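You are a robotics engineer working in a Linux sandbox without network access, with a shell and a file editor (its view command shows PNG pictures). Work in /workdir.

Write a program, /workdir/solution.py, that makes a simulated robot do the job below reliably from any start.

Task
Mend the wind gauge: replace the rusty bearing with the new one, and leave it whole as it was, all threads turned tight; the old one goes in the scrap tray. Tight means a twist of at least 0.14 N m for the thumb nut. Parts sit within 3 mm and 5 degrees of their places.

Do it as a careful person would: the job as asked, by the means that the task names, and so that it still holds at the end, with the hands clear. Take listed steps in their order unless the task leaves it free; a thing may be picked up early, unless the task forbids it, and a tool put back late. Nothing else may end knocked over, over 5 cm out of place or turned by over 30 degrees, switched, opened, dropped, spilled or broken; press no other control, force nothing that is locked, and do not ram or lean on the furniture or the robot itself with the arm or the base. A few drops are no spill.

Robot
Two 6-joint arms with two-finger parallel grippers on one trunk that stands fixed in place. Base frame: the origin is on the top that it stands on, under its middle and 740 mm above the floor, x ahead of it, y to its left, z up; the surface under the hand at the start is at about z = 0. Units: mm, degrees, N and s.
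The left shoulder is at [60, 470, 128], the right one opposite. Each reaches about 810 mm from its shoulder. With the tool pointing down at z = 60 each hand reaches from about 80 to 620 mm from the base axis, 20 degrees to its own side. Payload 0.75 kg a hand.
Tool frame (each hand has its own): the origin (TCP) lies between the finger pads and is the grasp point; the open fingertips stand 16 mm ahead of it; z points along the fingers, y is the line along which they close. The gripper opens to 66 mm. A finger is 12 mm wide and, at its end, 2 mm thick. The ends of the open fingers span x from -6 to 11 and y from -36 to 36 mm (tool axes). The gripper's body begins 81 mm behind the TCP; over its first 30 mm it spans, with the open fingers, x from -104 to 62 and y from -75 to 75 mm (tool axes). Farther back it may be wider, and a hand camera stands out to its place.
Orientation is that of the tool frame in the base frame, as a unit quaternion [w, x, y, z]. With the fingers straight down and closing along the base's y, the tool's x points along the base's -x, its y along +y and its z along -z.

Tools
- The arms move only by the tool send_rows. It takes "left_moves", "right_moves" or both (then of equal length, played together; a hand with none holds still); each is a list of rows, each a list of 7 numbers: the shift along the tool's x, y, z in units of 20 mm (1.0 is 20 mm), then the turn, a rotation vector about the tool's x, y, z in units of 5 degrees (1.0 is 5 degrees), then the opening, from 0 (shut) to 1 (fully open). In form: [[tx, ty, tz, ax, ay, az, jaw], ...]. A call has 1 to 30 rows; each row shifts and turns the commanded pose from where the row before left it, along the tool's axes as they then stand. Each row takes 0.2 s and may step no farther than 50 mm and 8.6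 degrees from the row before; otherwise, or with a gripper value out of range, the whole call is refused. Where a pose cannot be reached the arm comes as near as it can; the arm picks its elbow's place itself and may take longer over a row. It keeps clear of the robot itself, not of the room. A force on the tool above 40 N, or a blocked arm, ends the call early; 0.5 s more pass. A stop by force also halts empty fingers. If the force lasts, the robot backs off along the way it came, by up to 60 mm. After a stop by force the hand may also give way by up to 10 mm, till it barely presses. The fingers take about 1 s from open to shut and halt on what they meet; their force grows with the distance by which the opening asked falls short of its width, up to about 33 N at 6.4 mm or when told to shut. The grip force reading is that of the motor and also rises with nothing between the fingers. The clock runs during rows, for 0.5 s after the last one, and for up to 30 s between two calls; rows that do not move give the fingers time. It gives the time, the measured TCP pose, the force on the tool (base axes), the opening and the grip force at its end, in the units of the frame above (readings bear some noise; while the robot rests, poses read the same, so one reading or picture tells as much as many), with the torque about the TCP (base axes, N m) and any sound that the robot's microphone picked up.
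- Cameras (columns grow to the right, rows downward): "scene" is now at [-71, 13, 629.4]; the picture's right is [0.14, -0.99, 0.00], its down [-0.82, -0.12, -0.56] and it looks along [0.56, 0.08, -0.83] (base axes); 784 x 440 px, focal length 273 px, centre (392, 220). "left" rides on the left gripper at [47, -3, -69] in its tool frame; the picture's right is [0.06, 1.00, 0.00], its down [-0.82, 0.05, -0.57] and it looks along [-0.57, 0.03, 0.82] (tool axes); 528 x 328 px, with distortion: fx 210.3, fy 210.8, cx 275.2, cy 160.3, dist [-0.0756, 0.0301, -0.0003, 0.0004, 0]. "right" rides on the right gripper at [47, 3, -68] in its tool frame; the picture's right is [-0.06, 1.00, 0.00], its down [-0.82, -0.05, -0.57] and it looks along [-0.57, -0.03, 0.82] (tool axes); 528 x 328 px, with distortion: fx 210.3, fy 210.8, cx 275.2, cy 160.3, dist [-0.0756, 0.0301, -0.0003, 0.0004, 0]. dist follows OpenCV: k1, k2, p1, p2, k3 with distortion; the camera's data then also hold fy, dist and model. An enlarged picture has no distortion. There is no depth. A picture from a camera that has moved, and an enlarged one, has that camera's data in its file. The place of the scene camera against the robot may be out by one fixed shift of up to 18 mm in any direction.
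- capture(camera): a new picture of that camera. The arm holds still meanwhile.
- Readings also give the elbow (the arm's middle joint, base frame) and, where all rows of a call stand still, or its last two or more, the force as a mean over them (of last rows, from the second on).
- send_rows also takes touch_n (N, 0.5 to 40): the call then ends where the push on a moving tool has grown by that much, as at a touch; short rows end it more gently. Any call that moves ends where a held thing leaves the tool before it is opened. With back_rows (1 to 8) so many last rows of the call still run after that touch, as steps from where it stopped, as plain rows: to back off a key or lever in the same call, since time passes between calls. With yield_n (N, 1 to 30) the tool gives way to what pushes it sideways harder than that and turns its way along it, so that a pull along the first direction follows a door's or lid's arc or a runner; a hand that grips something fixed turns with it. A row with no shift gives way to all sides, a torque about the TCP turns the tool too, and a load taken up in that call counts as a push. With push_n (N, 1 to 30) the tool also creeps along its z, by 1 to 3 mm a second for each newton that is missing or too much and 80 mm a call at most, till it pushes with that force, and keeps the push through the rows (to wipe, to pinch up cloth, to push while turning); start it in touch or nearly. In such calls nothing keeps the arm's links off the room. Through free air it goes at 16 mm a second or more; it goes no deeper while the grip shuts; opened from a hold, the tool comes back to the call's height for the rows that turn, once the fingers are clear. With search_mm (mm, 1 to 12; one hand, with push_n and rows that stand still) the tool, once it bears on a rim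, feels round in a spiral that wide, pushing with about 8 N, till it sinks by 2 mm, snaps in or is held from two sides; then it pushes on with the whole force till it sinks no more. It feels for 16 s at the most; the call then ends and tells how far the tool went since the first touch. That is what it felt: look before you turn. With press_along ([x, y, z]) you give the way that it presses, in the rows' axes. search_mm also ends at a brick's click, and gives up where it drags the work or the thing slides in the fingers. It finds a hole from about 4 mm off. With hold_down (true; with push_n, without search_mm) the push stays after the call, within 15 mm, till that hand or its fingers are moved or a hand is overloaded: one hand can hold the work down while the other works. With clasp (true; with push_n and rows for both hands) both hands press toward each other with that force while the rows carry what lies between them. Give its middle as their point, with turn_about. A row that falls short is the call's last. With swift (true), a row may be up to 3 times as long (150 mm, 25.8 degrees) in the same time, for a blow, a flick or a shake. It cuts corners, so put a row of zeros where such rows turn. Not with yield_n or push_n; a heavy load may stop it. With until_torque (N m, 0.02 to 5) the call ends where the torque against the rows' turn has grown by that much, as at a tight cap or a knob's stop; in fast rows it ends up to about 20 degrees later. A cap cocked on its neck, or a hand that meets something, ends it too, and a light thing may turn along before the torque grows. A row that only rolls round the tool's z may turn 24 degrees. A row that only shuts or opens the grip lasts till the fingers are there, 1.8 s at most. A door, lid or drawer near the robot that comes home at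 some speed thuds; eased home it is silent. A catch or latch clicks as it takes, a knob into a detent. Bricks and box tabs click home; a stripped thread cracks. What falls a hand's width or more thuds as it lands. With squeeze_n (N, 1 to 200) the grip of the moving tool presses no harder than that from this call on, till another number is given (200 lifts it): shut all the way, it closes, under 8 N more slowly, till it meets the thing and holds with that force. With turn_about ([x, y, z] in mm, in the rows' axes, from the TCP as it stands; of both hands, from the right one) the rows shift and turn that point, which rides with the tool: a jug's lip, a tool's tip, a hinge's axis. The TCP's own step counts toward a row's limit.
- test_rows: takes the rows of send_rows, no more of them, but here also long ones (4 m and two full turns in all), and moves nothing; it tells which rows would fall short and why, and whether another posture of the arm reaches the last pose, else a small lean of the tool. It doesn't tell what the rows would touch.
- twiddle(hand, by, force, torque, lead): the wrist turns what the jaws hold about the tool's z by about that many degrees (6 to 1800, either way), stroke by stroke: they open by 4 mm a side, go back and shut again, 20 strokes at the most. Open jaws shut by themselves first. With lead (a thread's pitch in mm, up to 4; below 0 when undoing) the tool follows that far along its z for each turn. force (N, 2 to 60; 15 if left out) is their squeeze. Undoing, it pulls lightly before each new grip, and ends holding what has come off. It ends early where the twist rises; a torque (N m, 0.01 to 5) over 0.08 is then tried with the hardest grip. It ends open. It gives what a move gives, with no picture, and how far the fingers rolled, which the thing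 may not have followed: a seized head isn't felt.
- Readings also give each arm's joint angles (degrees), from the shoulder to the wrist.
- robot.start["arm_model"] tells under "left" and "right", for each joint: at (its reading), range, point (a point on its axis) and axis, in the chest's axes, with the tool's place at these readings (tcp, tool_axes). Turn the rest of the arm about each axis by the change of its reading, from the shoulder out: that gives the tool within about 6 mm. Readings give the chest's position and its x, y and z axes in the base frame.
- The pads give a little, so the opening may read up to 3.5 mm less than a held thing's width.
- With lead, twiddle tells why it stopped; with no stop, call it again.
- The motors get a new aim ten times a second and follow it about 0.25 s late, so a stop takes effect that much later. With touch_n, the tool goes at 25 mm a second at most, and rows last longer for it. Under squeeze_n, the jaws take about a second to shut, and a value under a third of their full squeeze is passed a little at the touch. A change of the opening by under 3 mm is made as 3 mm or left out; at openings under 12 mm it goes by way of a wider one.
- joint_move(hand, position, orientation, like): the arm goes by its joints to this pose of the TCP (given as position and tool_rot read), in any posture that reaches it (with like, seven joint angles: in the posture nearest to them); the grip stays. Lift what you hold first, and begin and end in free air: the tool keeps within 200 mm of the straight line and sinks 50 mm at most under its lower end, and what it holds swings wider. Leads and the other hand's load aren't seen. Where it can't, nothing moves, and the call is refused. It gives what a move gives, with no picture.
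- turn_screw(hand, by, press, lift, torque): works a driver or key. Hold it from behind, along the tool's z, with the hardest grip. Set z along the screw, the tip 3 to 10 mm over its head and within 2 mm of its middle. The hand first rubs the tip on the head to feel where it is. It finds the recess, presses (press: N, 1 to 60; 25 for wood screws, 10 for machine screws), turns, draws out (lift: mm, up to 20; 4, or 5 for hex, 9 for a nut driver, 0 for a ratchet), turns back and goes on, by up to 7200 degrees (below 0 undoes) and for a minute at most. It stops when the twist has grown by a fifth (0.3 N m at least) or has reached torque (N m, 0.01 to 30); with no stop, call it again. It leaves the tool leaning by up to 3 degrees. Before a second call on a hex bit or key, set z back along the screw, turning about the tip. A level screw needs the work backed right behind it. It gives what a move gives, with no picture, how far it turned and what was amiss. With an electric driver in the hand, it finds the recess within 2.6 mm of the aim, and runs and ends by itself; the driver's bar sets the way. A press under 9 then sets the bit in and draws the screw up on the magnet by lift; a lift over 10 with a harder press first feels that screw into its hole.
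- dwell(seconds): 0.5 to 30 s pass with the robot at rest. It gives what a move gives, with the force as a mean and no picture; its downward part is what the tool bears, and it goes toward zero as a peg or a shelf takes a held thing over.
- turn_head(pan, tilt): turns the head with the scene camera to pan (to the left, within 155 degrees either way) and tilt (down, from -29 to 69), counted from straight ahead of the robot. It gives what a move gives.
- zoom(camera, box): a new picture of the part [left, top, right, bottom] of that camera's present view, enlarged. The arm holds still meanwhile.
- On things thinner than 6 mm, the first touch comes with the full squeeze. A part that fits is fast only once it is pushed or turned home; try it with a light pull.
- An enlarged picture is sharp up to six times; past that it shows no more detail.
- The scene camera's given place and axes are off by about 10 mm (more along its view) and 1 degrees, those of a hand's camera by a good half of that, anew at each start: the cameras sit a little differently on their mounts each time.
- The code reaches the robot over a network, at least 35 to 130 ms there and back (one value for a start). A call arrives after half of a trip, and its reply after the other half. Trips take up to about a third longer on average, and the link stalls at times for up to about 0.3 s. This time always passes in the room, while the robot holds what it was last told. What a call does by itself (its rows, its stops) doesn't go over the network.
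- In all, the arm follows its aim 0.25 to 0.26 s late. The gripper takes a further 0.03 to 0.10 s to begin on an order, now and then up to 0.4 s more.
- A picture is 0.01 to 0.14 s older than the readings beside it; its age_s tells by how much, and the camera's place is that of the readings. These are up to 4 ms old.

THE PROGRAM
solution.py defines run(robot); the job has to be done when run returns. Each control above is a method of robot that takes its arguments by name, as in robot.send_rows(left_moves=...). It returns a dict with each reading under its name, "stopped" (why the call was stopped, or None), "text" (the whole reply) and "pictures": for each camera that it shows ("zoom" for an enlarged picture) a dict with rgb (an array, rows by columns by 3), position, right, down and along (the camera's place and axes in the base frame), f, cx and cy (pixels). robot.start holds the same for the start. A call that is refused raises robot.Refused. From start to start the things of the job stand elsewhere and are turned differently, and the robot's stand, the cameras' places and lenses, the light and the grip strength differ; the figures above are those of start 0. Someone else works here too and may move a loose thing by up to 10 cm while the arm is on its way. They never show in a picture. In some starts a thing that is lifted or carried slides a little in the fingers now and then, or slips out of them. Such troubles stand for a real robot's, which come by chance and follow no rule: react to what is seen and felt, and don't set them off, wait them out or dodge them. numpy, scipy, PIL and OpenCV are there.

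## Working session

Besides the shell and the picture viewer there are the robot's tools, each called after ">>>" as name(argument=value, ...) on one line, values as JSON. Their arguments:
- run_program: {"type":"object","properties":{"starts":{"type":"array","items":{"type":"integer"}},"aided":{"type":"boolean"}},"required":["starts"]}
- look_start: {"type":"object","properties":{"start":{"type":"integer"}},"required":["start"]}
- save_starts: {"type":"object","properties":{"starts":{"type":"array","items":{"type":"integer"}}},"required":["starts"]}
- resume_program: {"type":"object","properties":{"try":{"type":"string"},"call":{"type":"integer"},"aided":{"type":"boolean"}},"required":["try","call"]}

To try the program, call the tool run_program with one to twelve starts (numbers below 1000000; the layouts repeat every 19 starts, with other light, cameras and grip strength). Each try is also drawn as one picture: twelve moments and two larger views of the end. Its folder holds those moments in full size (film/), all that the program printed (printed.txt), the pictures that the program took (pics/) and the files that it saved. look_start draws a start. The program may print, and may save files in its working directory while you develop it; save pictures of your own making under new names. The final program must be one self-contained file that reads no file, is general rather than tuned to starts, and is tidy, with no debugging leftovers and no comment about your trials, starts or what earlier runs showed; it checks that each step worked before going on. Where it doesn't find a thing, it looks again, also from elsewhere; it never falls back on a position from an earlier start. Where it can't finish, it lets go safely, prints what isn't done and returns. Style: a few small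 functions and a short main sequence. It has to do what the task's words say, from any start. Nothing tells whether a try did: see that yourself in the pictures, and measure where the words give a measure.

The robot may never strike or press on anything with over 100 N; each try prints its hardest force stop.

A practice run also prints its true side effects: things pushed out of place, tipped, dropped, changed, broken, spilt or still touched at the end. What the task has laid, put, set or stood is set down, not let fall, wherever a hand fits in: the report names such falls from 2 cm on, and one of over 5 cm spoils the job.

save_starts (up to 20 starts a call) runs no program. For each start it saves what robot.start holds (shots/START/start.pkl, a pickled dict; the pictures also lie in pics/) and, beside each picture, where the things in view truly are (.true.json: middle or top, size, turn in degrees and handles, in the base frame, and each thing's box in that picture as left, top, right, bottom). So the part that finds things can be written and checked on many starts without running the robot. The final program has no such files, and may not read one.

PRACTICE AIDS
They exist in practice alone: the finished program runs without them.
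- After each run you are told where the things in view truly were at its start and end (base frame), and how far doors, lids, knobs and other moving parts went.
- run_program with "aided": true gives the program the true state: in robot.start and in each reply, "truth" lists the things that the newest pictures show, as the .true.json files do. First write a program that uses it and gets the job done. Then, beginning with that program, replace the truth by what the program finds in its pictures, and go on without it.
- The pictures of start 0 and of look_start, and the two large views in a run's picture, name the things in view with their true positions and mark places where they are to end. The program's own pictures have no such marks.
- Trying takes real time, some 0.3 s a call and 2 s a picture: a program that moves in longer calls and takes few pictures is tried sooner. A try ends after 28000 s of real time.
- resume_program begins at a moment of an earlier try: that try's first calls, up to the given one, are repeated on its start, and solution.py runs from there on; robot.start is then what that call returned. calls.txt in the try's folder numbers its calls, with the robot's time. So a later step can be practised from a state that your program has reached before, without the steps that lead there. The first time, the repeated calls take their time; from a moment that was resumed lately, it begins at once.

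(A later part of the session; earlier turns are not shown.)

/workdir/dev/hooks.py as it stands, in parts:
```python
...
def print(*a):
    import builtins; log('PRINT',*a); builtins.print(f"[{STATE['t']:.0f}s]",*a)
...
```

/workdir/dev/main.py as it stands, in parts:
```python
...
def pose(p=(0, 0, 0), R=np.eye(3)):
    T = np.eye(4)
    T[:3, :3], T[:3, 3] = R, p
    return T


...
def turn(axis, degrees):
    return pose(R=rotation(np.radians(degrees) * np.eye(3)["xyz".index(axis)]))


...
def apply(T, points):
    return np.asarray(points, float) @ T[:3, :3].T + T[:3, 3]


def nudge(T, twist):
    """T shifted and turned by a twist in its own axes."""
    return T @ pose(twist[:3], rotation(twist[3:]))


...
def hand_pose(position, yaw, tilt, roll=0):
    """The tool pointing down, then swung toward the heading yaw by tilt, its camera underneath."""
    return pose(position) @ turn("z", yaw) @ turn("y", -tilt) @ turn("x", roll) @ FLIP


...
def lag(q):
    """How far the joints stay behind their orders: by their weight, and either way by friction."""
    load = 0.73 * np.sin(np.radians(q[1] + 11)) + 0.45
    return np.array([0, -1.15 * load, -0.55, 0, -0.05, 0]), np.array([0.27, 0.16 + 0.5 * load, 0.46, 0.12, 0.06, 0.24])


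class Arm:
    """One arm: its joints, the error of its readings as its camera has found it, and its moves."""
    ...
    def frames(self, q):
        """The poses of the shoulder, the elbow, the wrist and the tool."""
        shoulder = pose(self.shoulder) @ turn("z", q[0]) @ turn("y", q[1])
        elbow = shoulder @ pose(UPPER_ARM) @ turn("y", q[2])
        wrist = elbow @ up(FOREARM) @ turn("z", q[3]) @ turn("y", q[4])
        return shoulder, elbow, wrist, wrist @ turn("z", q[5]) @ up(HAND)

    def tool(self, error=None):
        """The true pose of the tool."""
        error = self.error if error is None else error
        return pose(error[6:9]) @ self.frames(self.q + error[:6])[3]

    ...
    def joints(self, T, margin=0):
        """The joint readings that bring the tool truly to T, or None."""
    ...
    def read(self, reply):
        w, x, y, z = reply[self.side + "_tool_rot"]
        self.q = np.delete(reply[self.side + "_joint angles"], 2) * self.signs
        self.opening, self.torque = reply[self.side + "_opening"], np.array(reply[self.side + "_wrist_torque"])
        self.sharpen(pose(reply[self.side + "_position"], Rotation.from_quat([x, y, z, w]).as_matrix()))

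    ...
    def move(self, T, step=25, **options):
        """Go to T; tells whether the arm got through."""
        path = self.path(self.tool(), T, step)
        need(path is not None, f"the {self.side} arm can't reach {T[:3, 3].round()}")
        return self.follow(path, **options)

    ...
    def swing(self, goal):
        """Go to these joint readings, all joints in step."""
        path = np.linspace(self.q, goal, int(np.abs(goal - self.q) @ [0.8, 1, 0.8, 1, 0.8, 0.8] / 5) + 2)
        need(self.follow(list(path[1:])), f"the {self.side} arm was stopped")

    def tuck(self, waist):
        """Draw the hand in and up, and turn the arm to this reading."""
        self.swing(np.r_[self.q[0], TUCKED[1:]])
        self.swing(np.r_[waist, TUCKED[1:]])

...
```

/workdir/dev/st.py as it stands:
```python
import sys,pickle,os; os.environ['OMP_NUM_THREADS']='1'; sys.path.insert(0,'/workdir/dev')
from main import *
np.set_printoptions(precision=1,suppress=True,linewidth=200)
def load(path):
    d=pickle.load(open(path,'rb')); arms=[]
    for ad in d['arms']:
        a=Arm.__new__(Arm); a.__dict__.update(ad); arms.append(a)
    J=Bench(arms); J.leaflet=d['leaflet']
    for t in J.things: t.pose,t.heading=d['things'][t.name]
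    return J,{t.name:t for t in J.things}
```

>>> run_program(starts=[50,51,52,53,54,55,56,57,59,60,62,66], aided=true)

```text
start 50: the program ran to its end; ended at 1022 s after 681 calls; force stops 0; side effects: none; picture: runs/023_start50/film.png
truly, at the start (base frame, mm): new bearing middle [273.0, 246.0, 7.0], turned -125.0 degrees; wind vane middle [276.0, 116.0, 97.0], turned -90.0 degrees; long spacer middle [276.0, 110.0, 114.0], turned -90.0 degrees; brass bush middle [276.0, 110.0, 136.0], turned -90.0 degrees; cup rotor middle [274.0, 95.0, 162.0], turned -90.0 degrees; rain hood middle [276.0, 110.0, 174.0], turned -90.0 degrees; thumb nut middle [276.0, 110.0, 192.0], turned -90.0 degrees; rusty bearing middle [276.0, 110.0, 67.0], turned -90.0 degrees; scrap tray top [226.0, -220.0, 4.0], turned -90.0 degrees; scrap tray middle [226.0, -220.0, 15.0], turned -90.0 degrees; leaflet middle [420.0, 543.0, 133.0], turned -86.0 degrees
truly, at the end (base frame, mm): new bearing middle [276.0, 110.0, 67.0], turned 154.0 degrees; wind vane middle [276.0, 116.0, 97.0], turned -89.0 degrees; long spacer middle [276.0, 110.0, 114.0], turned -71.0 degrees; brass bush middle [277.0, 110.0, 136.0], turned -100.0 degrees; cup rotor middle [274.0, 95.0, 162.0], turned -90.0 degrees; rain hood middle [277.0, 110.0, 174.0], turned -61.0 degrees; thumb nut middle [276.0, 110.0, 192.0], turned -97.0 degrees; rusty bearing middle [226.0, -221.0, 11.0], turned 20.0 degrees; scrap tray top [226.0, -221.0, 4.0], turned -90.0 degrees; leaflet middle [420.0, 543.0, 133.0], turned -86.0 degrees; scrap tray middle [226.0, -221.0, 15.0], turned -90.0 degrees
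[632s] Starting over: the rotor isn't where it was.
[1012s] The wind gauge is mended.

start 51: the program ran to its end; ended at 945 s after 598 calls; force stops 0; side effects: none; picture: runs/023_start51/film.png
truly, at the start (base frame, mm): new bearing middle [165.0, 363.0, 7.0], turned -19.0 degrees; wind vane middle [276.0, 166.0, 97.0], turned -90.0 degrees; long spacer middle [276.0, 160.0, 114.0], turned -90.0 degrees; brass bush middle [276.0, 160.0, 136.0], turned -90.0 degrees; cup rotor middle [274.0, 145.0, 162.0], turned -90.0 degrees; rain hood middle [276.0, 160.0, 174.0], turned -90.0 degrees; thumb nut middle [276.0, 160.0, 192.0], turned -90.0 degrees; rusty bearing middle [276.0, 160.0, 67.0], turned -90.0 degrees; scrap tray top [226.0, -170.0, 4.0], turned -90.0 degrees; leaflet middle [505.0, 485.0, 133.0], turned -76.0 degrees; scrap tray middle [226.0, -170.0, 15.0], turned -90.0 degrees
truly, at the end (base frame, mm): new bearing middle [276.0, 160.0, 67.0], turned 86.0 degrees; wind vane middle [276.0, 165.0, 97.0], turned -90.0 degrees; long spacer middle [276.0, 160.0, 114.0], turned -72.0 degrees; brass bush middle [276.0, 160.0, 136.0], turned -107.0 degrees; cup rotor middle [274.0, 145.0, 162.0], turned -90.0 degrees; rain hood middle [276.0, 160.0, 174.0], turned -40.0 degrees; thumb nut middle [276.0, 160.0, 192.0], turned 155.0 degrees; rusty bearing middle [227.0, -169.0, 11.0], turned 22.0 degrees; scrap tray top [226.0, -170.0, 4.0], turned -90.0 degrees; leaflet middle [505.0, 485.0, 133.0], turned -76.0 degrees
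[492s] Starting over: the vane isn't where it was.
[935s] The wind gauge is mended.

start 52: the program ran to its end; ended at 1118 s after 711 calls; force stops 0; side effects: none; picture: runs/023_start52/film.png
truly, at the start (base frame, mm): new bearing middle [103.0, 301.0, 7.0], turned -24.0 degrees; wind vane middle [326.0, 66.0, 97.0], turned -90.0 degrees; long spacer middle [326.0, 60.0, 114.0], turned -90.0 degrees; brass bush middle [326.0, 60.0, 136.0], turned -90.0 degrees; cup rotor middle [324.0, 45.0, 162.0], turned -90.0 degrees; rain hood middle [326.0, 60.0, 174.0], turned -90.0 degrees; thumb nut middle [326.0, 60.0, 192.0], turned -90.0 degrees; rusty bearing middle [326.0, 60.0, 67.0], turned -90.0 degrees; scrap tray top [276.0, -270.0, 4.0], turned -90.0 degrees; scrap tray middle [276.0, -270.0, 15.0], turned -90.0 degrees
truly, at the end (base frame, mm): new bearing middle [326.0, 59.0, 67.0], turned 100.0 degrees; wind vane middle [326.0, 65.0, 97.0], turned -89.0 degrees; long spacer middle [326.0, 60.0, 114.0], turned -73.0 degrees; brass bush middle [326.0, 60.0, 136.0], turned -28.0 degrees; cup rotor middle [325.0, 45.0, 162.0], turned -89.0 degrees; rain hood middle [327.0, 60.0, 174.0], turned -20.0 degrees; thumb nut middle [326.0, 60.0, 192.0], turned 160.0 degrees; rusty bearing middle [274.0, -271.0, 11.0], turned -140.0 degrees; scrap tray top [276.0, -271.0, 4.0], turned -90.0 degrees; leaflet middle [522.0, 489.0, 133.0], turned -97.0 degrees; scrap tray middle [276.0, -271.0, 15.0], turned -90.0 degrees
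[571s] Starting over: the bush isn't where it was.
[832s] Starting over: the nut doesn't take the thread.
[1106s] The wind gauge is mended.

start 53: the program ran to its end; ended at 870 s after 570 calls; force stops 0; side effects: none; picture: runs/023_start53/film.png
truly, at the start (base frame, mm): new bearing middle [139.0, 344.0, 7.0], turned -160.0 degrees; wind vane middle [276.0, 116.0, 97.0], turned -90.0 degrees; long spacer middle [276.0, 110.0, 114.0], turned -90.0 degrees; brass bush middle [276.0, 110.0, 136.0], turned -90.0 degrees; cup rotor middle [274.0, 95.0, 162.0], turned -90.0 degrees; rain hood middle [276.0, 110.0, 174.0], turned -90.0 degrees; thumb nut middle [276.0, 110.0, 192.0], turned -90.0 degrees; rusty bearing middle [276.0, 110.0, 67.0], turned -90.0 degrees; scrap tray top [226.0, -220.0, 4.0], turned -90.0 degrees; leaflet middle [515.0, 467.0, 133.0], turned -79.0 degrees; scrap tray middle [226.0, -220.0, 15.0], turned -90.0 degrees
truly, at the end (base frame, mm): new bearing middle [276.0, 110.0, 67.0], turned -27.0 degrees; wind vane middle [276.0, 116.0, 97.0], turned -90.0 degrees; long spacer middle [276.0, 110.0, 114.0], turned -71.0 degrees; brass bush middle [276.0, 110.0, 136.0], turned -100.0 degrees; cup rotor middle [274.0, 95.0, 162.0], turned -90.0 degrees; rain hood middle [276.0, 110.0, 174.0], turned -73.0 degrees; thumb nut middle [276.0, 110.0, 192.0], turned 161.0 degrees; rusty bearing middle [229.0, -221.0, 11.0], turned -141.0 degrees; scrap tray top [226.0, -222.0, 4.0], turned -90.0 degrees; leaflet middle [515.0, 467.0, 133.0], turned -79.0 degrees; scrap tray middle [226.0, -222.0, 15.0], turned -90.0 degrees
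[860s] The wind gauge is mended.

start 54: the program ran to its end; ended at 1095 s after 703 calls; force stops 0; side effects: none; picture: runs/023_start54/film.png
truly, at the start (base frame, mm): new bearing middle [129.0, 256.0, 7.0], turned -90.0 degrees; wind vane middle [226.0, 16.0, 97.0], turned -90.0 degrees; long spacer middle [226.0, 10.0, 114.0], turned -90.0 degrees; brass bush middle [226.0, 10.0, 136.0], turned -90.0 degrees; cup rotor middle [224.0, -5.0, 162.0], turned -90.0 degrees; rain hood middle [226.0, 10.0, 174.0], turned -90.0 degrees; thumb nut middle [226.0, 10.0, 192.0], turned -90.0 degrees; rusty bearing middle [226.0, 10.0, 67.0], turned -90.0 degrees; scrap tray top [176.0, -320.0, 4.0], turned -90.0 degrees; scrap tray middle [176.0, -320.0, 15.0], turned -90.0 degrees; leaflet middle [440.0, 367.0, 133.0], turned -94.0 degrees
truly, at the end (base frame, mm): new bearing middle [226.0, 10.0, 67.0], turned -12.0 degrees; wind vane middle [226.0, 16.0, 97.0], turned -90.0 degrees; long spacer middle [226.0, 10.0, 114.0], turned -61.0 degrees; brass bush middle [226.0, 10.0, 136.0], turned -92.0 degrees; cup rotor middle [224.0, -5.0, 162.0], turned -90.0 degrees; rain hood middle [226.0, 10.0, 174.0], turned -40.0 degrees; thumb nut middle [226.0, 10.0, 192.0], turned 140.0 degrees; rusty bearing middle [175.0, -322.0, 11.0], turned 23.0 degrees; scrap tray top [175.0, -323.0, 4.0], turned -90.0 degrees; leaflet middle [440.0, 367.0, 133.0], turned -94.0 degrees; scrap tray middle [175.0, -323.0, 15.0], turned -90.0 degrees
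[486s] Starting over: the new bearing slipped out.
[1082s] The wind gauge is mended.

start 55: the program ran to its end; ended at 1064 s after 721 calls; force stops 0; side effects: none; picture: runs/023_start55/film.png
truly, at the start (base frame, mm): new bearing middle [181.0, 255.0, 7.0], turned -31.0 degrees; wind vane middle [276.0, 116.0, 97.0], turned -90.0 degrees; long spacer middle [276.0, 110.0, 114.0], turned -90.0 degrees; brass bush middle [276.0, 110.0, 136.0], turned -90.0 degrees; cup rotor middle [274.0, 95.0, 162.0], turned -90.0 degrees; rain hood middle [276.0, 110.0, 174.0], turned -90.0 degrees; thumb nut middle [276.0, 110.0, 192.0], turned -90.0 degrees; rusty bearing middle [276.0, 110.0, 67.0], turned -90.0 degrees; scrap tray top [226.0, -220.0, 4.0], turned -90.0 degrees; leaflet middle [506.0, 390.0, 133.0], turned -91.0 degrees; scrap tray middle [226.0, -220.0, 15.0], turned -90.0 degrees
truly, at the end (base frame, mm): new bearing middle [276.0, 110.0, 67.0], turned 44.0 degrees; wind vane middle [276.0, 116.0, 97.0], turned -90.0 degrees; long spacer middle [276.0, 110.0, 114.0], turned -61.0 degrees; brass bush middle [276.0, 110.0, 136.0], turned -90.0 degrees; cup rotor middle [274.0, 94.0, 162.0], turned -90.0 degrees; rain hood middle [276.0, 110.0, 174.0], turned -70.0 degrees; thumb nut middle [276.0, 110.0, 192.0], turned 155.0 degrees; rusty bearing middle [229.0, -221.0, 11.0], turned -141.0 degrees; scrap tray top [226.0, -224.0, 4.0], turned -90.0 degrees; leaflet middle [506.0, 390.0, 133.0], turned -91.0 degrees; scrap tray middle [226.0, -224.0, 15.0], turned -90.0 degrees
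[792s] Starting over: the nut doesn't take the thread.
[1054s] The wind gauge is mended.

start 56: the program ran to its end; ended at 948 s after 605 calls; force stops 0; side effects: none; picture: runs/023_start56/film.png
truly, at the start (base frame, mm): new bearing middle [147.0, 166.0, 7.0], turned 104.0 degrees; wind vane middle [276.0, 116.0, 97.0], turned -90.0 degrees; long spacer middle [276.0, 110.0, 114.0], turned -90.0 degrees; brass bush middle [276.0, 110.0, 136.0], turned -90.0 degrees; cup rotor middle [274.0, 95.0, 162.0], turned -90.0 degrees; rain hood middle [276.0, 110.0, 174.0], turned -90.0 degrees; thumb nut middle [276.0, 110.0, 192.0], turned -90.0 degrees; rusty bearing middle [276.0, 110.0, 67.0], turned -90.0 degrees; scrap tray top [226.0, -220.0, 4.0], turned -90.0 degrees; leaflet middle [498.0, 442.0, 133.0], turned -82.0 degrees; scrap tray middle [226.0, -220.0, 15.0], turned -90.0 degrees
truly, at the end (base frame, mm): new bearing middle [276.0, 110.0, 67.0], turned 142.0 degrees; wind vane middle [276.0, 116.0, 97.0], turned -90.0 degrees; long spacer middle [276.0, 110.0, 114.0], turned -72.0 degrees; brass bush middle [276.0, 109.0, 136.0], turned -85.0 degrees; cup rotor middle [274.0, 95.0, 162.0], turned -89.0 degrees; rain hood middle [276.0, 110.0, 174.0], turned -61.0 degrees; thumb nut middle [276.0, 110.0, 192.0], turned 153.0 degrees; rusty bearing middle [224.0, -219.0, 11.0], turned -134.0 degrees; scrap tray top [226.0, -220.0, 4.0], turned -90.0 degrees; leaflet middle [498.0, 442.0, 133.0], turned -82.0 degrees; scrap tray middle [226.0, -220.0, 15.0], turned -90.0 degrees
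[938s] The wind gauge is mended.

start 57: the program ran to its end; ended at 933 s after 637 calls; force stops 0; side effects: none; picture: runs/023_start57/film.png
truly, at the start (base frame, mm): new bearing middle [34.0, 307.0, 7.0], turned 136.0 degrees; wind vane middle [276.0, 166.0, 97.0], turned -90.0 degrees; long spacer middle [276.0, 160.0, 114.0], turned -90.0 degrees; brass bush middle [276.0, 160.0, 136.0], turned -90.0 degrees; cup rotor middle [274.0, 145.0, 162.0], turned -90.0 degrees; rain hood middle [276.0, 160.0, 174.0], turned -90.0 degrees; thumb nut middle [276.0, 160.0, 192.0], turned -90.0 degrees; rusty bearing middle [276.0, 160.0, 67.0], turned -90.0 degrees; scrap tray top [226.0, -170.0, 4.0], turned -90.0 degrees; leaflet middle [520.0, 423.0, 133.0], turned -75.0 degrees; scrap tray middle [226.0, -170.0, 15.0], turned -90.0 degrees
truly, at the end (base frame, mm): new bearing middle [276.0, 160.0, 67.0], turned -100.0 degrees; wind vane middle [276.0, 166.0, 97.0], turned -90.0 degrees; long spacer middle [276.0, 159.0, 114.0], turned -61.0 degrees; brass bush middle [276.0, 160.0, 136.0], turned -90.0 degrees; cup rotor middle [274.0, 145.0, 162.0], turned -90.0 degrees; rain hood middle [277.0, 160.0, 174.0], turned -72.0 degrees; thumb nut middle [276.0, 160.0, 192.0], turned 153.0 degrees; rusty bearing middle [227.0, -167.0, 11.0], turned -112.0 degrees; scrap tray top [226.0, -170.0, 4.0], turned -90.0 degrees; leaflet middle [520.0, 423.0, 133.0], turned -75.0 degrees
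[924s] The wind gauge is mended.

start 59: the program ran to its end; ended at 905 s after 619 calls; force stops 0; side effects: none; picture: runs/023_start59/film.png
truly, at the start (base frame, mm): new bearing middle [75.0, 272.0, 7.0], turned 36.0 degrees; wind vane middle [226.0, 166.0, 97.0], turned -90.0 degrees; long spacer middle [226.0, 160.0, 114.0], turned -90.0 degrees; brass bush middle [226.0, 160.0, 136.0], turned -90.0 degrees; cup rotor middle [224.0, 145.0, 162.0], turned -90.0 degrees; rain hood middle [226.0, 160.0, 174.0], turned -90.0 degrees; thumb nut middle [226.0, 160.0, 192.0], turned -90.0 degrees; rusty bearing middle [226.0, 160.0, 67.0], turned -90.0 degrees; scrap tray top [176.0, -170.0, 4.0], turned -90.0 degrees; leaflet middle [485.0, 425.0, 133.0], turned -81.0 degrees
truly, at the end (base frame, mm): new bearing middle [226.0, 160.0, 67.0], turned 77.0 degrees; wind vane middle [226.0, 166.0, 97.0], turned -90.0 degrees; long spacer middle [226.0, 160.0, 114.0], turned -95.0 degrees; brass bush middle [226.0, 160.0, 136.0], turned -84.0 degrees; cup rotor middle [224.0, 145.0, 162.0], turned -90.0 degrees; rain hood middle [226.0, 160.0, 174.0], turned -71.0 degrees; thumb nut middle [226.0, 160.0, 192.0], turned 163.0 degrees; rusty bearing middle [177.0, -169.0, 11.0], turned 7.0 degrees; scrap tray top [176.0, -170.0, 4.0], turned -90.0 degrees; leaflet middle [485.0, 425.0, 133.0], turned -81.0 degrees
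[895s] The wind gauge is mended.

start 60: the program ran to its end; ended at 1074 s after 740 calls; force stops 0; side effects: none; picture: runs/023_start60/film.png
truly, at the start (base frame, mm): new bearing middle [196.0, 348.0, 7.0], turned 146.0 degrees; wind vane middle [226.0, 116.0, 97.0], turned -90.0 degrees; long spacer middle [226.0, 110.0, 114.0], turned -90.0 degrees; brass bush middle [226.0, 110.0, 136.0], turned -90.0 degrees; cup rotor middle [224.0, 95.0, 162.0], turned -90.0 degrees; rain hood middle [226.0, 110.0, 174.0], turned -90.0 degrees; thumb nut middle [226.0, 110.0, 192.0], turned -90.0 degrees; rusty bearing middle [226.0, 110.0, 67.0], turned -90.0 degrees; scrap tray top [176.0, -220.0, 4.0], turned -90.0 degrees; leaflet middle [413.0, 414.0, 133.0], turned -90.0 degrees; scrap tray middle [176.0, -220.0, 15.0], turned -90.0 degrees
truly, at the end (base frame, mm): new bearing middle [226.0, 110.0, 67.0], turned -136.0 degrees; wind vane middle [226.0, 116.0, 97.0], turned -90.0 degrees; long spacer middle [226.0, 110.0, 114.0], turned -70.0 degrees; brass bush middle [226.0, 110.0, 136.0], turned -84.0 degrees; cup rotor middle [224.0, 94.0, 162.0], turned -90.0 degrees; rain hood middle [226.0, 109.0, 174.0], turned -78.0 degrees; thumb nut middle [226.0, 110.0, 192.0], turned 126.0 degrees; rusty bearing middle [181.0, -222.0, 11.0], turned 0.0 degrees; scrap tray top [176.0, -221.0, 4.0], turned -90.0 degrees; leaflet middle [413.0, 414.0, 133.0], turned -90.0 degrees; scrap tray middle [176.0, -221.0, 15.0], turned -90.0 degrees
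[1063s] The wind gauge is mended.

start 62: the program ran to its end; ended at 1055 s after 637 calls; force stops 0; side effects: none; picture: runs/023_start62/film.png
truly, at the start (base frame, mm): new bearing middle [57.0, 278.0, 7.0], turned -73.0 degrees; wind vane middle [226.0, 66.0, 97.0], turned -90.0 degrees; long spacer middle [226.0, 60.0, 114.0], turned -90.0 degrees; brass bush middle [226.0, 60.0, 136.0], turned -90.0 degrees; cup rotor middle [224.0, 45.0, 162.0], turned -90.0 degrees; rain hood middle [226.0, 60.0, 174.0], turned -90.0 degrees; thumb nut middle [226.0, 60.0, 192.0], turned -90.0 degrees; rusty bearing middle [226.0, 60.0, 67.0], turned -90.0 degrees; scrap tray top [176.0, -270.0, 4.0], turned -90.0 degrees; scrap tray middle [176.0, -270.0, 15.0], turned -90.0 degrees; leaflet middle [392.0, 515.0, 133.0], turned -93.0 degrees
truly, at the end (base frame, mm): new bearing middle [226.0, 60.0, 67.0], turned 43.0 degrees; wind vane middle [227.0, 66.0, 97.0], turned -90.0 degrees; long spacer middle [226.0, 60.0, 114.0], turned -90.0 degrees; brass bush middle [226.0, 60.0, 136.0], turned -38.0 degrees; cup rotor middle [224.0, 45.0, 162.0], turned -90.0 degrees; rain hood middle [226.0, 60.0, 174.0], turned -81.0 degrees; thumb nut middle [226.0, 60.0, 192.0], turned 119.0 degrees; rusty bearing middle [179.0, -269.0, 11.0], turned 11.0 degrees; scrap tray top [176.0, -270.0, 4.0], turned -90.0 degrees; leaflet middle [392.0, 515.0, 133.0], turned -93.0 degrees; scrap tray middle [176.0, -270.0, 15.0], turned -90.0 degrees
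[1044s] The wind gauge is mended.

start 66: the program ran to its end; ended at 1047 s after 682 calls; force stops 0; side effects: none; picture: runs/023_start66/film.png
truly, at the start (base frame, mm): new bearing middle [142.0, 289.0, 7.0], turned 145.0 degrees; wind vane middle [326.0, -34.0, 97.0], turned -90.0 degrees; long spacer middle [326.0, -40.0, 114.0], turned -90.0 degrees; brass bush middle [326.0, -40.0, 136.0], turned -90.0 degrees; cup rotor middle [324.0, -55.0, 162.0], turned -90.0 degrees; rain hood middle [326.0, -40.0, 174.0], turned -90.0 degrees; thumb nut middle [326.0, -40.0, 192.0], turned -90.0 degrees; rusty bearing middle [326.0, -40.0, 67.0], turned -90.0 degrees; scrap tray top [276.0, -370.0, 4.0], turned -90.0 degrees; leaflet middle [510.0, 403.0, 133.0], turned -81.0 degrees; scrap tray middle [276.0, -370.0, 15.0], turned -90.0 degrees
truly, at the end (base frame, mm): new bearing middle [326.0, -40.0, 67.0], turned -128.0 degrees; wind vane middle [326.0, -34.0, 97.0], turned -92.0 degrees; long spacer middle [326.0, -40.0, 114.0], turned -70.0 degrees; brass bush middle [326.0, -40.0, 136.0], turned -62.0 degrees; cup rotor middle [324.0, -55.0, 162.0], turned -90.0 degrees; rain hood middle [326.0, -40.0, 174.0], turned -141.0 degrees; thumb nut middle [326.0, -40.0, 192.0], turned 120.0 degrees; rusty bearing middle [279.0, -372.0, 11.0], turned -142.0 degrees; scrap tray top [275.0, -373.0, 4.0], turned -90.0 degrees; scrap tray middle [275.0, -373.0, 15.0], turned -90.0 degrees; leaflet middle [510.0, 403.0, 133.0], turned -81.0 degrees
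[626s] Starting over: the bush slipped out.
[809s] Starting over: the nut isn't where it was.
[1033s] The wind gauge is mended.
```

```bash
cd /workdir; for r in runs/022_start{39,40,43,46,49} runs/023_*; do echo -n "${r#runs/} "; awk '/> run_nut_down/{s=0;f=1} f&&/> grasp/{s++} /> tighten_nut/{f=0;g=1;out="strokes " s " last " last ":"} /roll/{last=$4; if(g) out=out " " $NF} /> let_go/{if(g){print out; g=0}}' $r/log.txt | cut -c1-260; done
```

```text
022_start39 strokes 7 last -94.0: -0.07 -0.11 -0.13 -0.12 -0.08 -0.35 -0.39 -0.41
022_start40 strokes 7 last -92.5: -0.12 -0.09 -0.09 -0.11 -0.11 -0.36 -0.42
022_start43 strokes 7 last -91.7: -0.15 -0.12 -0.12 -0.15 -0.11 -0.37 -0.40 -0.40 -0.38 -0.42 -0.53
022_start46 strokes 7 last -94.3: -0.15 -0.14 -0.12 -0.14 -0.07 -0.39 -0.38 -0.29 -0.40 -0.33 -0.45 -0.41
022_start49 strokes 7 last -89.0: -0.10 -0.10 -0.14 -0.15 -0.09 -0.40 -0.44
023_start50 strokes 8 last -122.7: -0.12 -0.12 -0.15 -0.12 -0.11 -0.15 -0.18 -0.23 -0.38 -0.35 -0.40 -0.36 -0.52
023_start51 strokes 7 last -96.7: -0.12 -0.18 -0.11 -0.14 -0.10 -0.37 -0.33 -0.41 -0.42 -0.48
023_start52 strokes 7 last -84.0: -0.14 -0.10 -0.07 -0.14 -0.11 -0.44 -0.51
023_start53 strokes 7 last -102.3: -0.10 -0.13 -0.10 -0.12 -0.13 -0.33 -0.31 -0.33 -0.20 -0.22 -0.29 -0.36 -0.35 -0.35 -0.37 -0.38 -0.44
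023_start54 strokes 7 last -95.1: -0.09 -0.09 -0.06 -0.09 -0.02 -0.31 -0.30 -0.35 -0.37 -0.33 -0.37 -0.41
023_start55 strokes 7 last -97.5: -0.14 -0.15 -0.13 -0.14 -0.13 -0.38 -0.40 -0.37 -0.49
023_start56 strokes 7 last -81.3: -0.17 -0.12 -0.14 -0.11 -0.13 -0.44 -0.49
023_start57 strokes 7 last -88.8: -0.11 -0.11 -0.08 -0.07 -0.10 -0.36 -0.30 -0.36 -0.36 -0.36 -0.51
023_start59 strokes 7 last -96.3: -0.15 -0.11 -0.12 -0.11 -0.12 -0.12 -0.22 -0.30 -0.33 -0.30 -0.35 -0.37 -0.33 -0.51
023_start60 strokes 7 last -83.6: -0.15 -0.09 -0.17 -0.14 -0.12 -0.36 -0.38 -0.41 -0.57
023_start62 strokes 7 last -86.7: -0.12 -0.14 -0.11 -0.13 -0.08 -0.35 -0.34 -0.31 -0.40 -0.35 -0.49
023_start66 strokes 7 last -106.3: -0.11 -0.06 -0.08 -0.10 -0.09 -0.33 -0.36 -0.37
```

```bash
cd /workdir && awk '/> start_nut/{f=1} f' runs/023_start52/log.txt | cut -c1-170 | head -60
```

```text
[791s c524] > start_nut left
[791s c524] > aim_at_mast left 
[791s c524] > hover left  
[798s c526]   move l [-57.2 484.7 230.  150.    2.8   0.1] miss [ 0.63  0.78 -2.09] 0.4deg F [-9.5 13.7 -7.6] o25.2 
[798s c527]   fit149 red q=0.65 c=0.69 d=[ 0.09 -0.11 -0.1   0.14  0.07  0.  ] |z|=0.1
[798s c527]   fit150 red q=0.63 c=0.69 d=[ 0.22 -0.21 -0.29  0.13 -0.1   0.  ] |z|=0.1
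[798s c527]   fit151 red q=0.63 c=0.68 d=[ 0.58 -0.63 -0.84 -0.42 -0.43 -0.  ] |z|=0.2
[798s c527] hold True [-0.61  0.65 -0.11  2.2   1.93  0.41] o 25.2 truth ([328.0, 61.0, 216.0], 158.0, 3)
[798s c528]   fit152 blue+white+steel+orange+brass+ q=0.82 c=0.72 d=[-1.32  0.46  0.49 -0.19  0.14 -0.24] |z|=1.3
[801s c529]   move l [-57.2 484.9 225.1 150.    2.9   0.1] miss [ 1.09  0.78 -3.44] 0.7deg F [ 10.4 -16.5   6.3] o25.2 
[802s c530]   move l [-57.2 484.9 225.1 150.    2.9   0.1] miss [-0.88 -2.57  2.11] 0.7deg F [ 2.1 -2.3 -3.9] o25.2 
[804s c531]   move l [-57.2 484.9 225.1 150.    2.9   0.1] miss [ 2.1   2.03 -2.1 ] 0.4deg F [ 10.1 -17.1   6.9] o25.2 
[805s c532]   move l [-57.2 484.9 225.1 150.    2.9   0.1] miss [-1.53 -0.82  2.  ] 0.5deg F [-5.7 11.3 -4.4] o25.2 
[806s c533]   move l [-57.2 484.9 225.1 150.    2.9   0.1] miss [ 1.24  1.37 -0.44] 0.6deg F [ 11.3 -17.1   6. ] o25.2 
[807s c534]   move l [-57.2 484.9 225.1 150.    2.9   0.1] miss [-1.09 -1.1  -0.32] 0.4deg F [-7.9 11.6 -6.7] o25.2 
[807s c535]   fit153 blue+white+steel+orange+brass+ q=0.82 c=0.72 d=[ 0.16 -0.31 -0.23 -0.03 -0.01 -0.03] |z|=0.6
[810s c536]   move l [-57.2 484.9 225.1 150.    2.9   0.1] miss [0.22 0.26 1.47] 0.3deg F [-8.7 15.  -7.1] o25.2 
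[811s c537]   move l [-57.2 484.9 225.1 150.    2.9   0.1] miss [ 0.73  0.16 -3.79] 0.5deg F [0.1 0.7 0.4] o25.2 
[812s c538]   move l [-57.2 484.9 225.1 150.    2.9   0.1] miss [-0.32  0.31  1.6 ] 0.3deg F [-8.6 12.8 -6.7] o25.2 
[813s c539]   move l [-57.2 484.9 225.1 150.    2.9   0.1] miss [ 0.38  0.21 -1.31] 0.4deg F [ 0.4 -2.4  3.3] o25.2 
[814s c540]   move l [-57.2 484.9 225.1 150.    2.9   0.1] miss [ 1.4  -0.43  3.07] 0.8deg F [ 6.  -8.7  0.8] o25.2 
[815s c541]   move l [-57.2 484.9 225.1 150.    2.9   0.1] miss [-0.84  1.54 -1.64] 0.9deg F [ 1.5 -0.7  2.3] o25.2 
[815s c542]   fit154 red q=0.63 c=0.66 d=[ 0.06 -0.05 -0.09 -0.02 -0.03 -0.  ] |z|=0.1
[815s c542]   fit155 red q=0.63 c=0.67 d=[ 0.19 -0.16 -0.26 -0.11 -0.19 -0.  ] |z|=0.1
[815s c542]   fit156 red q=0.62 c=0.67 d=[ 0.24 -0.24 -0.36 -0.2  -0.18 -0.  ] |z|=0.1
[815s c542] hold True [-0.56  0.61 -0.2   2.19  1.9   0.41] o 25.2 truth ([326.0, 62.0, 212.0], 157.0, 4)
[817s c543]   move l [-57.2 484.9 219.2 150.    2.9   0.1] miss [-0.43 -0.3  -1.11] 0.4deg F [ 10.  -16.6   6.4] o25.2 
[818s c544]   move l [-57.2 484.9 219.2 150.    2.9   0.1] miss [1.17 0.71 1.83] 0.5deg F [ 0.7 -2.1 -4.6] o25.2 
[819s c545]   move l [-57.2 484.9 219.2 150.    2.9   0.1] miss [-1.36 -0.17 -3.11] 0.5deg F [ 2.3 -3.4  3.6] o25.2 
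[820s c546]   move l [-57.2 484.9 219.2 150.    2.9   0.1] miss [ 1.61 -0.42  1.74] 0.5deg F [-9.2 13.3 -6.5] o25.2 
[821s c547]   move l [-57.2 484.9 219.2 150.    2.9   0.1] miss [ 0.14 -1.78 -1.8 ] 0.4deg F [  9.1 -14.4   5. ] o25.2 
[822s c548]   move l [-57.2 484.9 219.2 150.    2.9   0.1] miss [-0.05  0.92 -1.02] 0.3deg F [  7.8 -12.7   3.2] o25.2 
[822s c548] > lower left 
[824s c549]   move l [-57.2 484.9 208.7 150.    2.9   0.1] miss [1.25 1.33 6.93] 1.0deg F [  8.2 -12.7   8.1] o25.2 
[831s c551]   roll 150.0 z 215.4 o25.2 F [3.5, -5.7, 3.0] Tz -0.11 
[832s c552]   move l [ -57.2  483.5  223.4 -148.7    0.6   -2.4] miss [ 0.12 -0.37  1.43] 0.2deg F [-8.7 13.6 -7.1] o25.2 
[832s c552] PRINT Starting over: the nut doesn't take the thread.
[832s c552] > recover nut
[832s c552] > free_hand left
[835s c554]   move l [ -57.2  484.1  232.9 -148.7    0.5   -2.3] miss [-0.14  0.31  1.21] 0.2deg F [-8.4 14.3 -8.1] o25.2 
[835s c554] > lift left
[836s c555]   move l [ -57.2  483.7  234.1 -148.7    0.6   -2.3] miss [-0.   -0.09  0.1 ] 0.0deg F [-8.7 12.9 -7.3] o25.2 
[836s c556]   fit157 red q=0.64 c=0.63 d=[-0.03  0.03  0.    0.14  0.11  0.  ] |z|=0.1
[836s c556]   fit158 red q=0.64 c=0.62 d=[ 0.66 -0.75 -0.75 -1.17 -0.86 -0.  ] |z|=0.3
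[836s c556]   fit159 red q=0.64 c=0.61 d=[ 0.75 -0.89 -0.87 -1.54 -1.04 -0.  ] |z|=0.2
[836s c556] hold True [ 0.08 -0.1  -1.    1.01  1.03  0.41] o 25.2 truth ([326.0, 61.0, 223.0], -141.0, 3)
[836s c557] > set_down left 
[836s c557] > hover left  
[844s c559]   move l [-72.6 366.2 230.    2.1   1.4   0.1] miss [0.97 0.71 0.18] 0.2deg F [ 4.7 -9.1  3.8] o25.0 
[846s c560]   move l [-72.6 366.2  50.    2.1   1.4   0.1] miss [-0.25 -0.05 -0.04] 0.4deg F [-0.3 -1.   3.5] o25.0 
[846s c561]   fit160 red q=0.62 c=0.82 d=[ 0.01 -0.04 -0.09  0.16  0.05  0.  ] |z|=0.1
[846s c561]   fit161 red q=0.61 c=0.83 d=[ 0.04 -0.02 -0.09  0.23 -0.06  0.  ] |z|=0.1
[846s c561]   fit162 red q=0.61 c=0.83 d=[ 0.05 -0.02 -0.08  0.22 -0.12  0.  ] |z|=0.1
[846s c561] hold True [ 0.08 -0.14 -1.08  1.17  1.08  0.41] o 25.0 truth ([174.0, 117.0, 37.0], -5.0, 2)
[849s c562]   move l [-72.6 366.1  30.1   2.1   1.6   0.1] miss [ 0.81 -0.42 -0.17] 0.6deg F [-0.9 -1.8  3.5] o25.0 
[849s c562] > lower left 
[850s c563]   move l [-72.6 366.1  17.6   2.1   1.6   0.1] miss [0.25 0.32 3.54] 0.5deg F [ 0.4 -1.3 10.3] o25.0 
[850s c563] > let_go left 
[853s c565]   move l [-72.5 365.2  58.    1.6   1.6   0.3] miss [-0.18 -0.99  2.95] 0.2deg F [-0.5 -0.4 -5.4] o38.1 
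[853s c566]   fit163 red q=0.61 c=0.80 d=[ 0.79  0.18  0.74 -0.   -0.    0.  ] |z|=0.5
```

```bash
cd /workdir/dev && cat > t10.py <<'E'
from st import *
import glob
np.set_printoptions(precision=2,suppress=True,linewidth=220)
def series(run):
    d=pickle.load(open(run+'/trace.pkl','rb'))
    class R: pass
    r=R(); r.start=d['start']; out={}
    for side in ('left','right'):
        a=Arm(r,side); C=a.frames(a.order)[3]; rec=[]; qprev=a.q.copy(); cprev=a.order.copy(); seg=0
        for n,m,k,rep in d['trace']:
            if m!='send_rows' or side+'_moves' not in k: continue
            cs=[]
            for row in k[side+'_moves']:
                C=nudge(C,np.r_[np.array(row[:3])*20,np.radians(np.array(row[3:6])*5)]); cs.append(a.joints(C,-5))
            a.read(rep)
            if rep['stopped'] or 'out of reach' in rep['text'] or cs[-1] is None:
                C=a.frames(a.q+lag(a.q)[0])[3]; seg+=1; cs=[a.q+lag(a.q)[0]]
            rec.append(dict(n=n,seg=seg,c=cs[-1],dc=cs[-1]-cprev,q=a.q.copy(),dq=a.q-qprev,rows=len(cs),F=rep[side+'_contact_force'],jaw=k[side+'_moves'][-1][6]))
            qprev=a.q.copy(); cprev=cs[-1]
        out[side]=rec
    return out
if __name__=='__main__':
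    s=series('/workdir/runs/023_start52')['left']
    for r in s:
        if 524<=r['n']<=549 or 60<r['n']<75: print(r['n'],r['rows'],'q',r['q'][1:3],'dc',r['dc'][:5],'dq',r['dq'][:5],'c-q',(r['c']-r['q'])[:5],'fr',lag(r['q'])[1][1])
E
python3 t10.py
```

```text
61 15 q [28.53 53.26] dc [0. 0. 0. 0. 0.] dq [-0.13  0.17 -0.45 -0.21  0.37] c-q [-0.14 -0.86 -1.12 -0.01 -0.11] fr 0.6173174496414912
62 4 q [29.27 52.01] dc [-0.    0.66 -2.45  0.    2.07] dq [-0.    0.74 -1.25  0.02  1.21] c-q [-0.14 -0.94 -2.33 -0.03  0.75] fr 0.6209346045407361
63 2 q [29.33 50.82] dc [0. 0. 0. 0. 0.] dq [ 0.02  0.06 -1.19 -0.01  0.87] c-q [-0.16 -1.   -1.14 -0.02 -0.12] fr 0.621226812161779
64 15 q [29.36 50.48] dc [0. 0. 0. 0. 0.] dq [-0.    0.03 -0.34  0.11 -0.01] c-q [-0.16 -1.03 -0.8  -0.13 -0.11] fr 0.6213716186839814
65 2 q [28.27 53.61] dc [ 0.35 -2.15  3.67 -0.01 -2.33] dq [ 0.02 -1.09  3.13  0.01 -2.17] c-q [ 0.18 -2.09 -0.25 -0.15 -0.28] fr 0.6160407177351894
66 2 q [28.08 53.94] dc [0. 0. 0. 0. 0.] dq [ 0.08 -0.19  0.33 -0.02 -0.28] c-q [ 0.1  -1.9  -0.58 -0.13 -0.  ] fr 0.6151222353416874
67 2 q [28.17 53.79] dc [-0.    1.38 -1.3   0.    0.55] dq [ 0.03  0.08 -0.15 -0.09  0.16] c-q [ 0.06 -0.6  -1.73 -0.04  0.38] fr 0.615518677614374
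68 15 q [28.46 53.12] dc [0. 0. 0. 0. 0.] dq [ 0.09  0.3  -0.67 -0.31  0.63] c-q [-0.02 -0.9  -1.06  0.27 -0.25] fr 0.6169805704214949
69 4 q [29.18 51.91] dc [-0.    0.66 -2.46  0.    2.15] dq [-0.04  0.72 -1.2   0.12  1.18] c-q [ 0.02 -0.96 -2.32  0.15  0.72] fr 0.6204861416310479
70 2 q [29.18 51.42] dc [0. 0. 0. 0. 0.] dq [-0.01 -0.   -0.5   0.31  0.1 ] c-q [ 0.03 -0.95 -1.82 -0.15  0.62] fr 0.6204790739787194
71 15 q [29.19 50.6 ] dc [0. 0. 0. 0. 0.] dq [ 0.    0.01 -0.82 -0.05  0.38] c-q [ 0.03 -0.97 -1.   -0.1   0.23] fr 0.6205402299819478
72 2 q [28.25 53.52] dc [-0.33 -2.05  3.62  0.   -2.59] dq [-0.01 -0.93  2.93 -0.01 -2.06] c-q [-0.29 -2.08 -0.31 -0.1  -0.29] fr 0.6159598368648651
73 2 q [28.1 53.8] dc [0. 0. 0. 0. 0.] dq [-0.03 -0.16  0.28  0.02 -0.34] c-q [-0.26 -1.93 -0.59 -0.12  0.05] fr 0.6151893034410967
74 2 q [28.09 53.79] dc [-0.    1.4  -1.3   0.    0.47] dq [-0.02 -0.01 -0.01  0.02 -0.  ] c-q [-0.24 -0.52 -1.89 -0.14  0.52] fr 0.6151591883658372
526 23 q [32.37 42.34] dc [-12.12  45.93 -61.43   0.69  18.33] dq [-12.13  45.15 -61.13   0.6   18.11] c-q [-0.64 -0.82 -0.86  0.18  0.12] fr 0.635664697630081
529 2 q [32.1  43.97] dc [-0.19 -2.1   2.97  0.68 -1.33] dq [-0.29 -0.28  1.64  0.81 -0.88] c-q [-0.54 -2.64  0.47  0.05 -0.34] fr 0.634375648729391
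530 2 q [32.08 42.86] dc [-0.   -0.13 -1.44 -0.91 -0.01] dq [-0.01 -0.02 -1.11 -1.    0.2 ] c-q [-0.53 -2.76  0.15  0.15 -0.55] fr 0.6343040719011818
531 2 q [31.7  44.38] dc [ 0.58 -0.13  1.61  0.87  0.01] dq [ 0.26 -0.38  1.52  0.81 -0.5 ] c-q [-0.21 -2.5   0.24  0.21 -0.03] fr 0.6325074448827327
532 2 q [32.25 42.61] dc [-0.66  1.69 -1.6  -0.81  0.45] dq [-0.22  0.55 -1.77 -0.8   1.27] c-q [-0.65 -1.36  0.41  0.2  -0.85] fr 0.6350927971204765
533 2 q [31.71 44.03] dc [-0.02 -1.78  1.57  0.89 -0.74] dq [ 0.02 -0.54  1.42  1.   -1.05] c-q [-0.68 -2.61  0.57  0.09 -0.54] fr 0.6325885702704235
534 2 q [31.75 43.91] dc [ 0.01  1.67 -1.46 -0.94  0.5 ] dq [-0.03  0.04 -0.12 -0.91 -0.14] c-q [-0.64 -0.98 -0.78  0.06  0.11] fr 0.6327813684332263
536 2 q [31.86 43.43] dc [ 0.    0.1  -0.16  0.82  0.15] dq [ 0.01  0.11 -0.48  0.52  0.42] c-q [-0.66 -0.99 -0.46  0.36 -0.16] fr 0.6332774557022692
537 2 q [31.86 44.47] dc [ 0.    0.01  1.35 -0.01 -0.48] dq [-0.03  0.    1.04  0.19 -0.77] c-q [-0.62 -0.98 -0.14  0.16  0.13] fr 0.6332991231711883
538 2 q [31.93 43.29] dc [ 0.56 -0.02 -1.59 -0.7   0.75] dq [ 0.06  0.06 -1.18 -0.39  0.99] c-q [-0.12 -1.06 -0.55 -0.14 -0.1 ] fr 0.6335903556810486
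539 2 q [31.96 43.8 ] dc [ 0.01  0.01  1.45 -0.01 -0.62] dq [ 0.15  0.04  0.51 -0.23 -0.44] c-q [-0.27 -1.09  0.38  0.08 -0.28] fr 0.6337614068632161
540 2 q [31.75 43.3 ] dc [-0.57 -1.53 -1.39  0.68  0.03] dq [-0.1  -0.22 -0.5   0.41 -0.1 ] c-q [-0.74 -2.39 -0.5   0.34 -0.16] fr 0.6327442619038456
541 2 q [31.92 43.97] dc [-0.02  1.66  1.49 -0.04  0.44] dq [-0.29  0.18  0.67  0.51  0.48] c-q [-0.46 -0.91  0.31 -0.21 -0.2 ] fr 0.6335720830444513
543 2 q [31.44 45.81] dc [ 0.67 -2.06  1.79 -0.68 -2.13] dq [ 0.31 -0.48  1.84 -1.   -1.97] c-q [-0.09 -2.5   0.27  0.11 -0.36] fr 0.6313289884083543
544 2 q [31.3  45.49] dc [-0.6   0.01 -1.36  0.83  0.49] dq [-0.09 -0.15 -0.32  0.78  0.15] c-q [-0.6  -2.34 -0.77  0.15 -0.01] fr 0.630633461928543
545 2 q [31.43 46.24] dc [ 0.02  1.58  1.23 -0.91 -0.  ] dq [-0.04  0.13  0.75 -0.68 -0.27] c-q [-0.55 -0.89 -0.29 -0.08  0.26] fr 0.6312534753971922
546 2 q [31.65 44.89] dc [ 0.55 -0.03 -1.5   0.76 -0.01] dq [ 0.04  0.23 -1.34  0.6   0.49] c-q [-0.04 -1.14 -0.45  0.07 -0.25] fr 0.6323112503724448
547 2 q [31.63 45.62] dc [-0.01 -1.56  1.55 -0.82 -0.5 ] dq [ 0.   -0.02  0.73 -0.59 -0.6 ] c-q [-0.05 -2.68  0.37 -0.16 -0.15] fr 0.6321994768908332
548 2 q [31.39 45.89] dc [-0.   -0.11 -0.    0.73  0.6 ] dq [ 0.11 -0.24  0.27  0.09  0.39] c-q [-0.16 -2.55  0.1   0.48  0.07] fr 0.6310714646659089
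549 3 q [30.02 48.69] dc [-0.54 -0.57  3.07  0.01 -2.83] dq [-0.   -1.37  2.79  0.38 -2.66] c-q [-0.7  -1.75  0.37  0.12 -0.11] fr 0.624560327578708
```

```bash
cd /workdir && cat > dev/p4.py <<'E'

def run(robot):
    rng=np.random.default_rng(1); out={}
    for side,sg in (('left',1),('right',-1)):
        a=Arm(robot,side)
        for name,(b,r,z,yaw,tilt) in dict(A=(-20,485,225,150,0),B=(-30,400,165,-15,10),C=(-40,300,120,20,30),D=(-30,570,200,20,25)).items():
            if side=='right' and name in 'BC': continue
            P=apply(pose([*a.shoulder[:2],0])@turn('z',b*sg),(r,0,z)); P[2]=max(P[2],300 if side=='left' else z+40)
            T=hand_pose(P,(b+yaw)*sg,tilt)
            if side=='left': T=hand_pose(apply(pose([*a.shoulder[:2],0])@turn('z',-68),(r,0,max(z+60,270))),-68+yaw,tilt)
            if a.joints(T) is None: print('no',side,name); continue
            a.tuck(a.joints(T)[0]); a.swing(a.joints(T)); a.move(T)
            for n in (1,3,5,8):
                ms=[]
                for k in range(14):
                    G=pose(rng.uniform(-2,2,3))@T; L=norm((G-a.tool())[:3,3])
                    a.move(G,L/(n-0.5)); ms.append((a.tool()-G)[:3,3])
                ms=np.array(ms); print(side,name,n,'rms xy',np.sqrt((ms[:,:2]**2).sum(1).mean()).round(2),'z',np.sqrt((ms[:,2]**2).mean()).round(2),'fr',a.friction.round(2))
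        a.tuck(0)
E
cat dev/main.py dev/p4.py > solution.py
```

```text
(no output)
```

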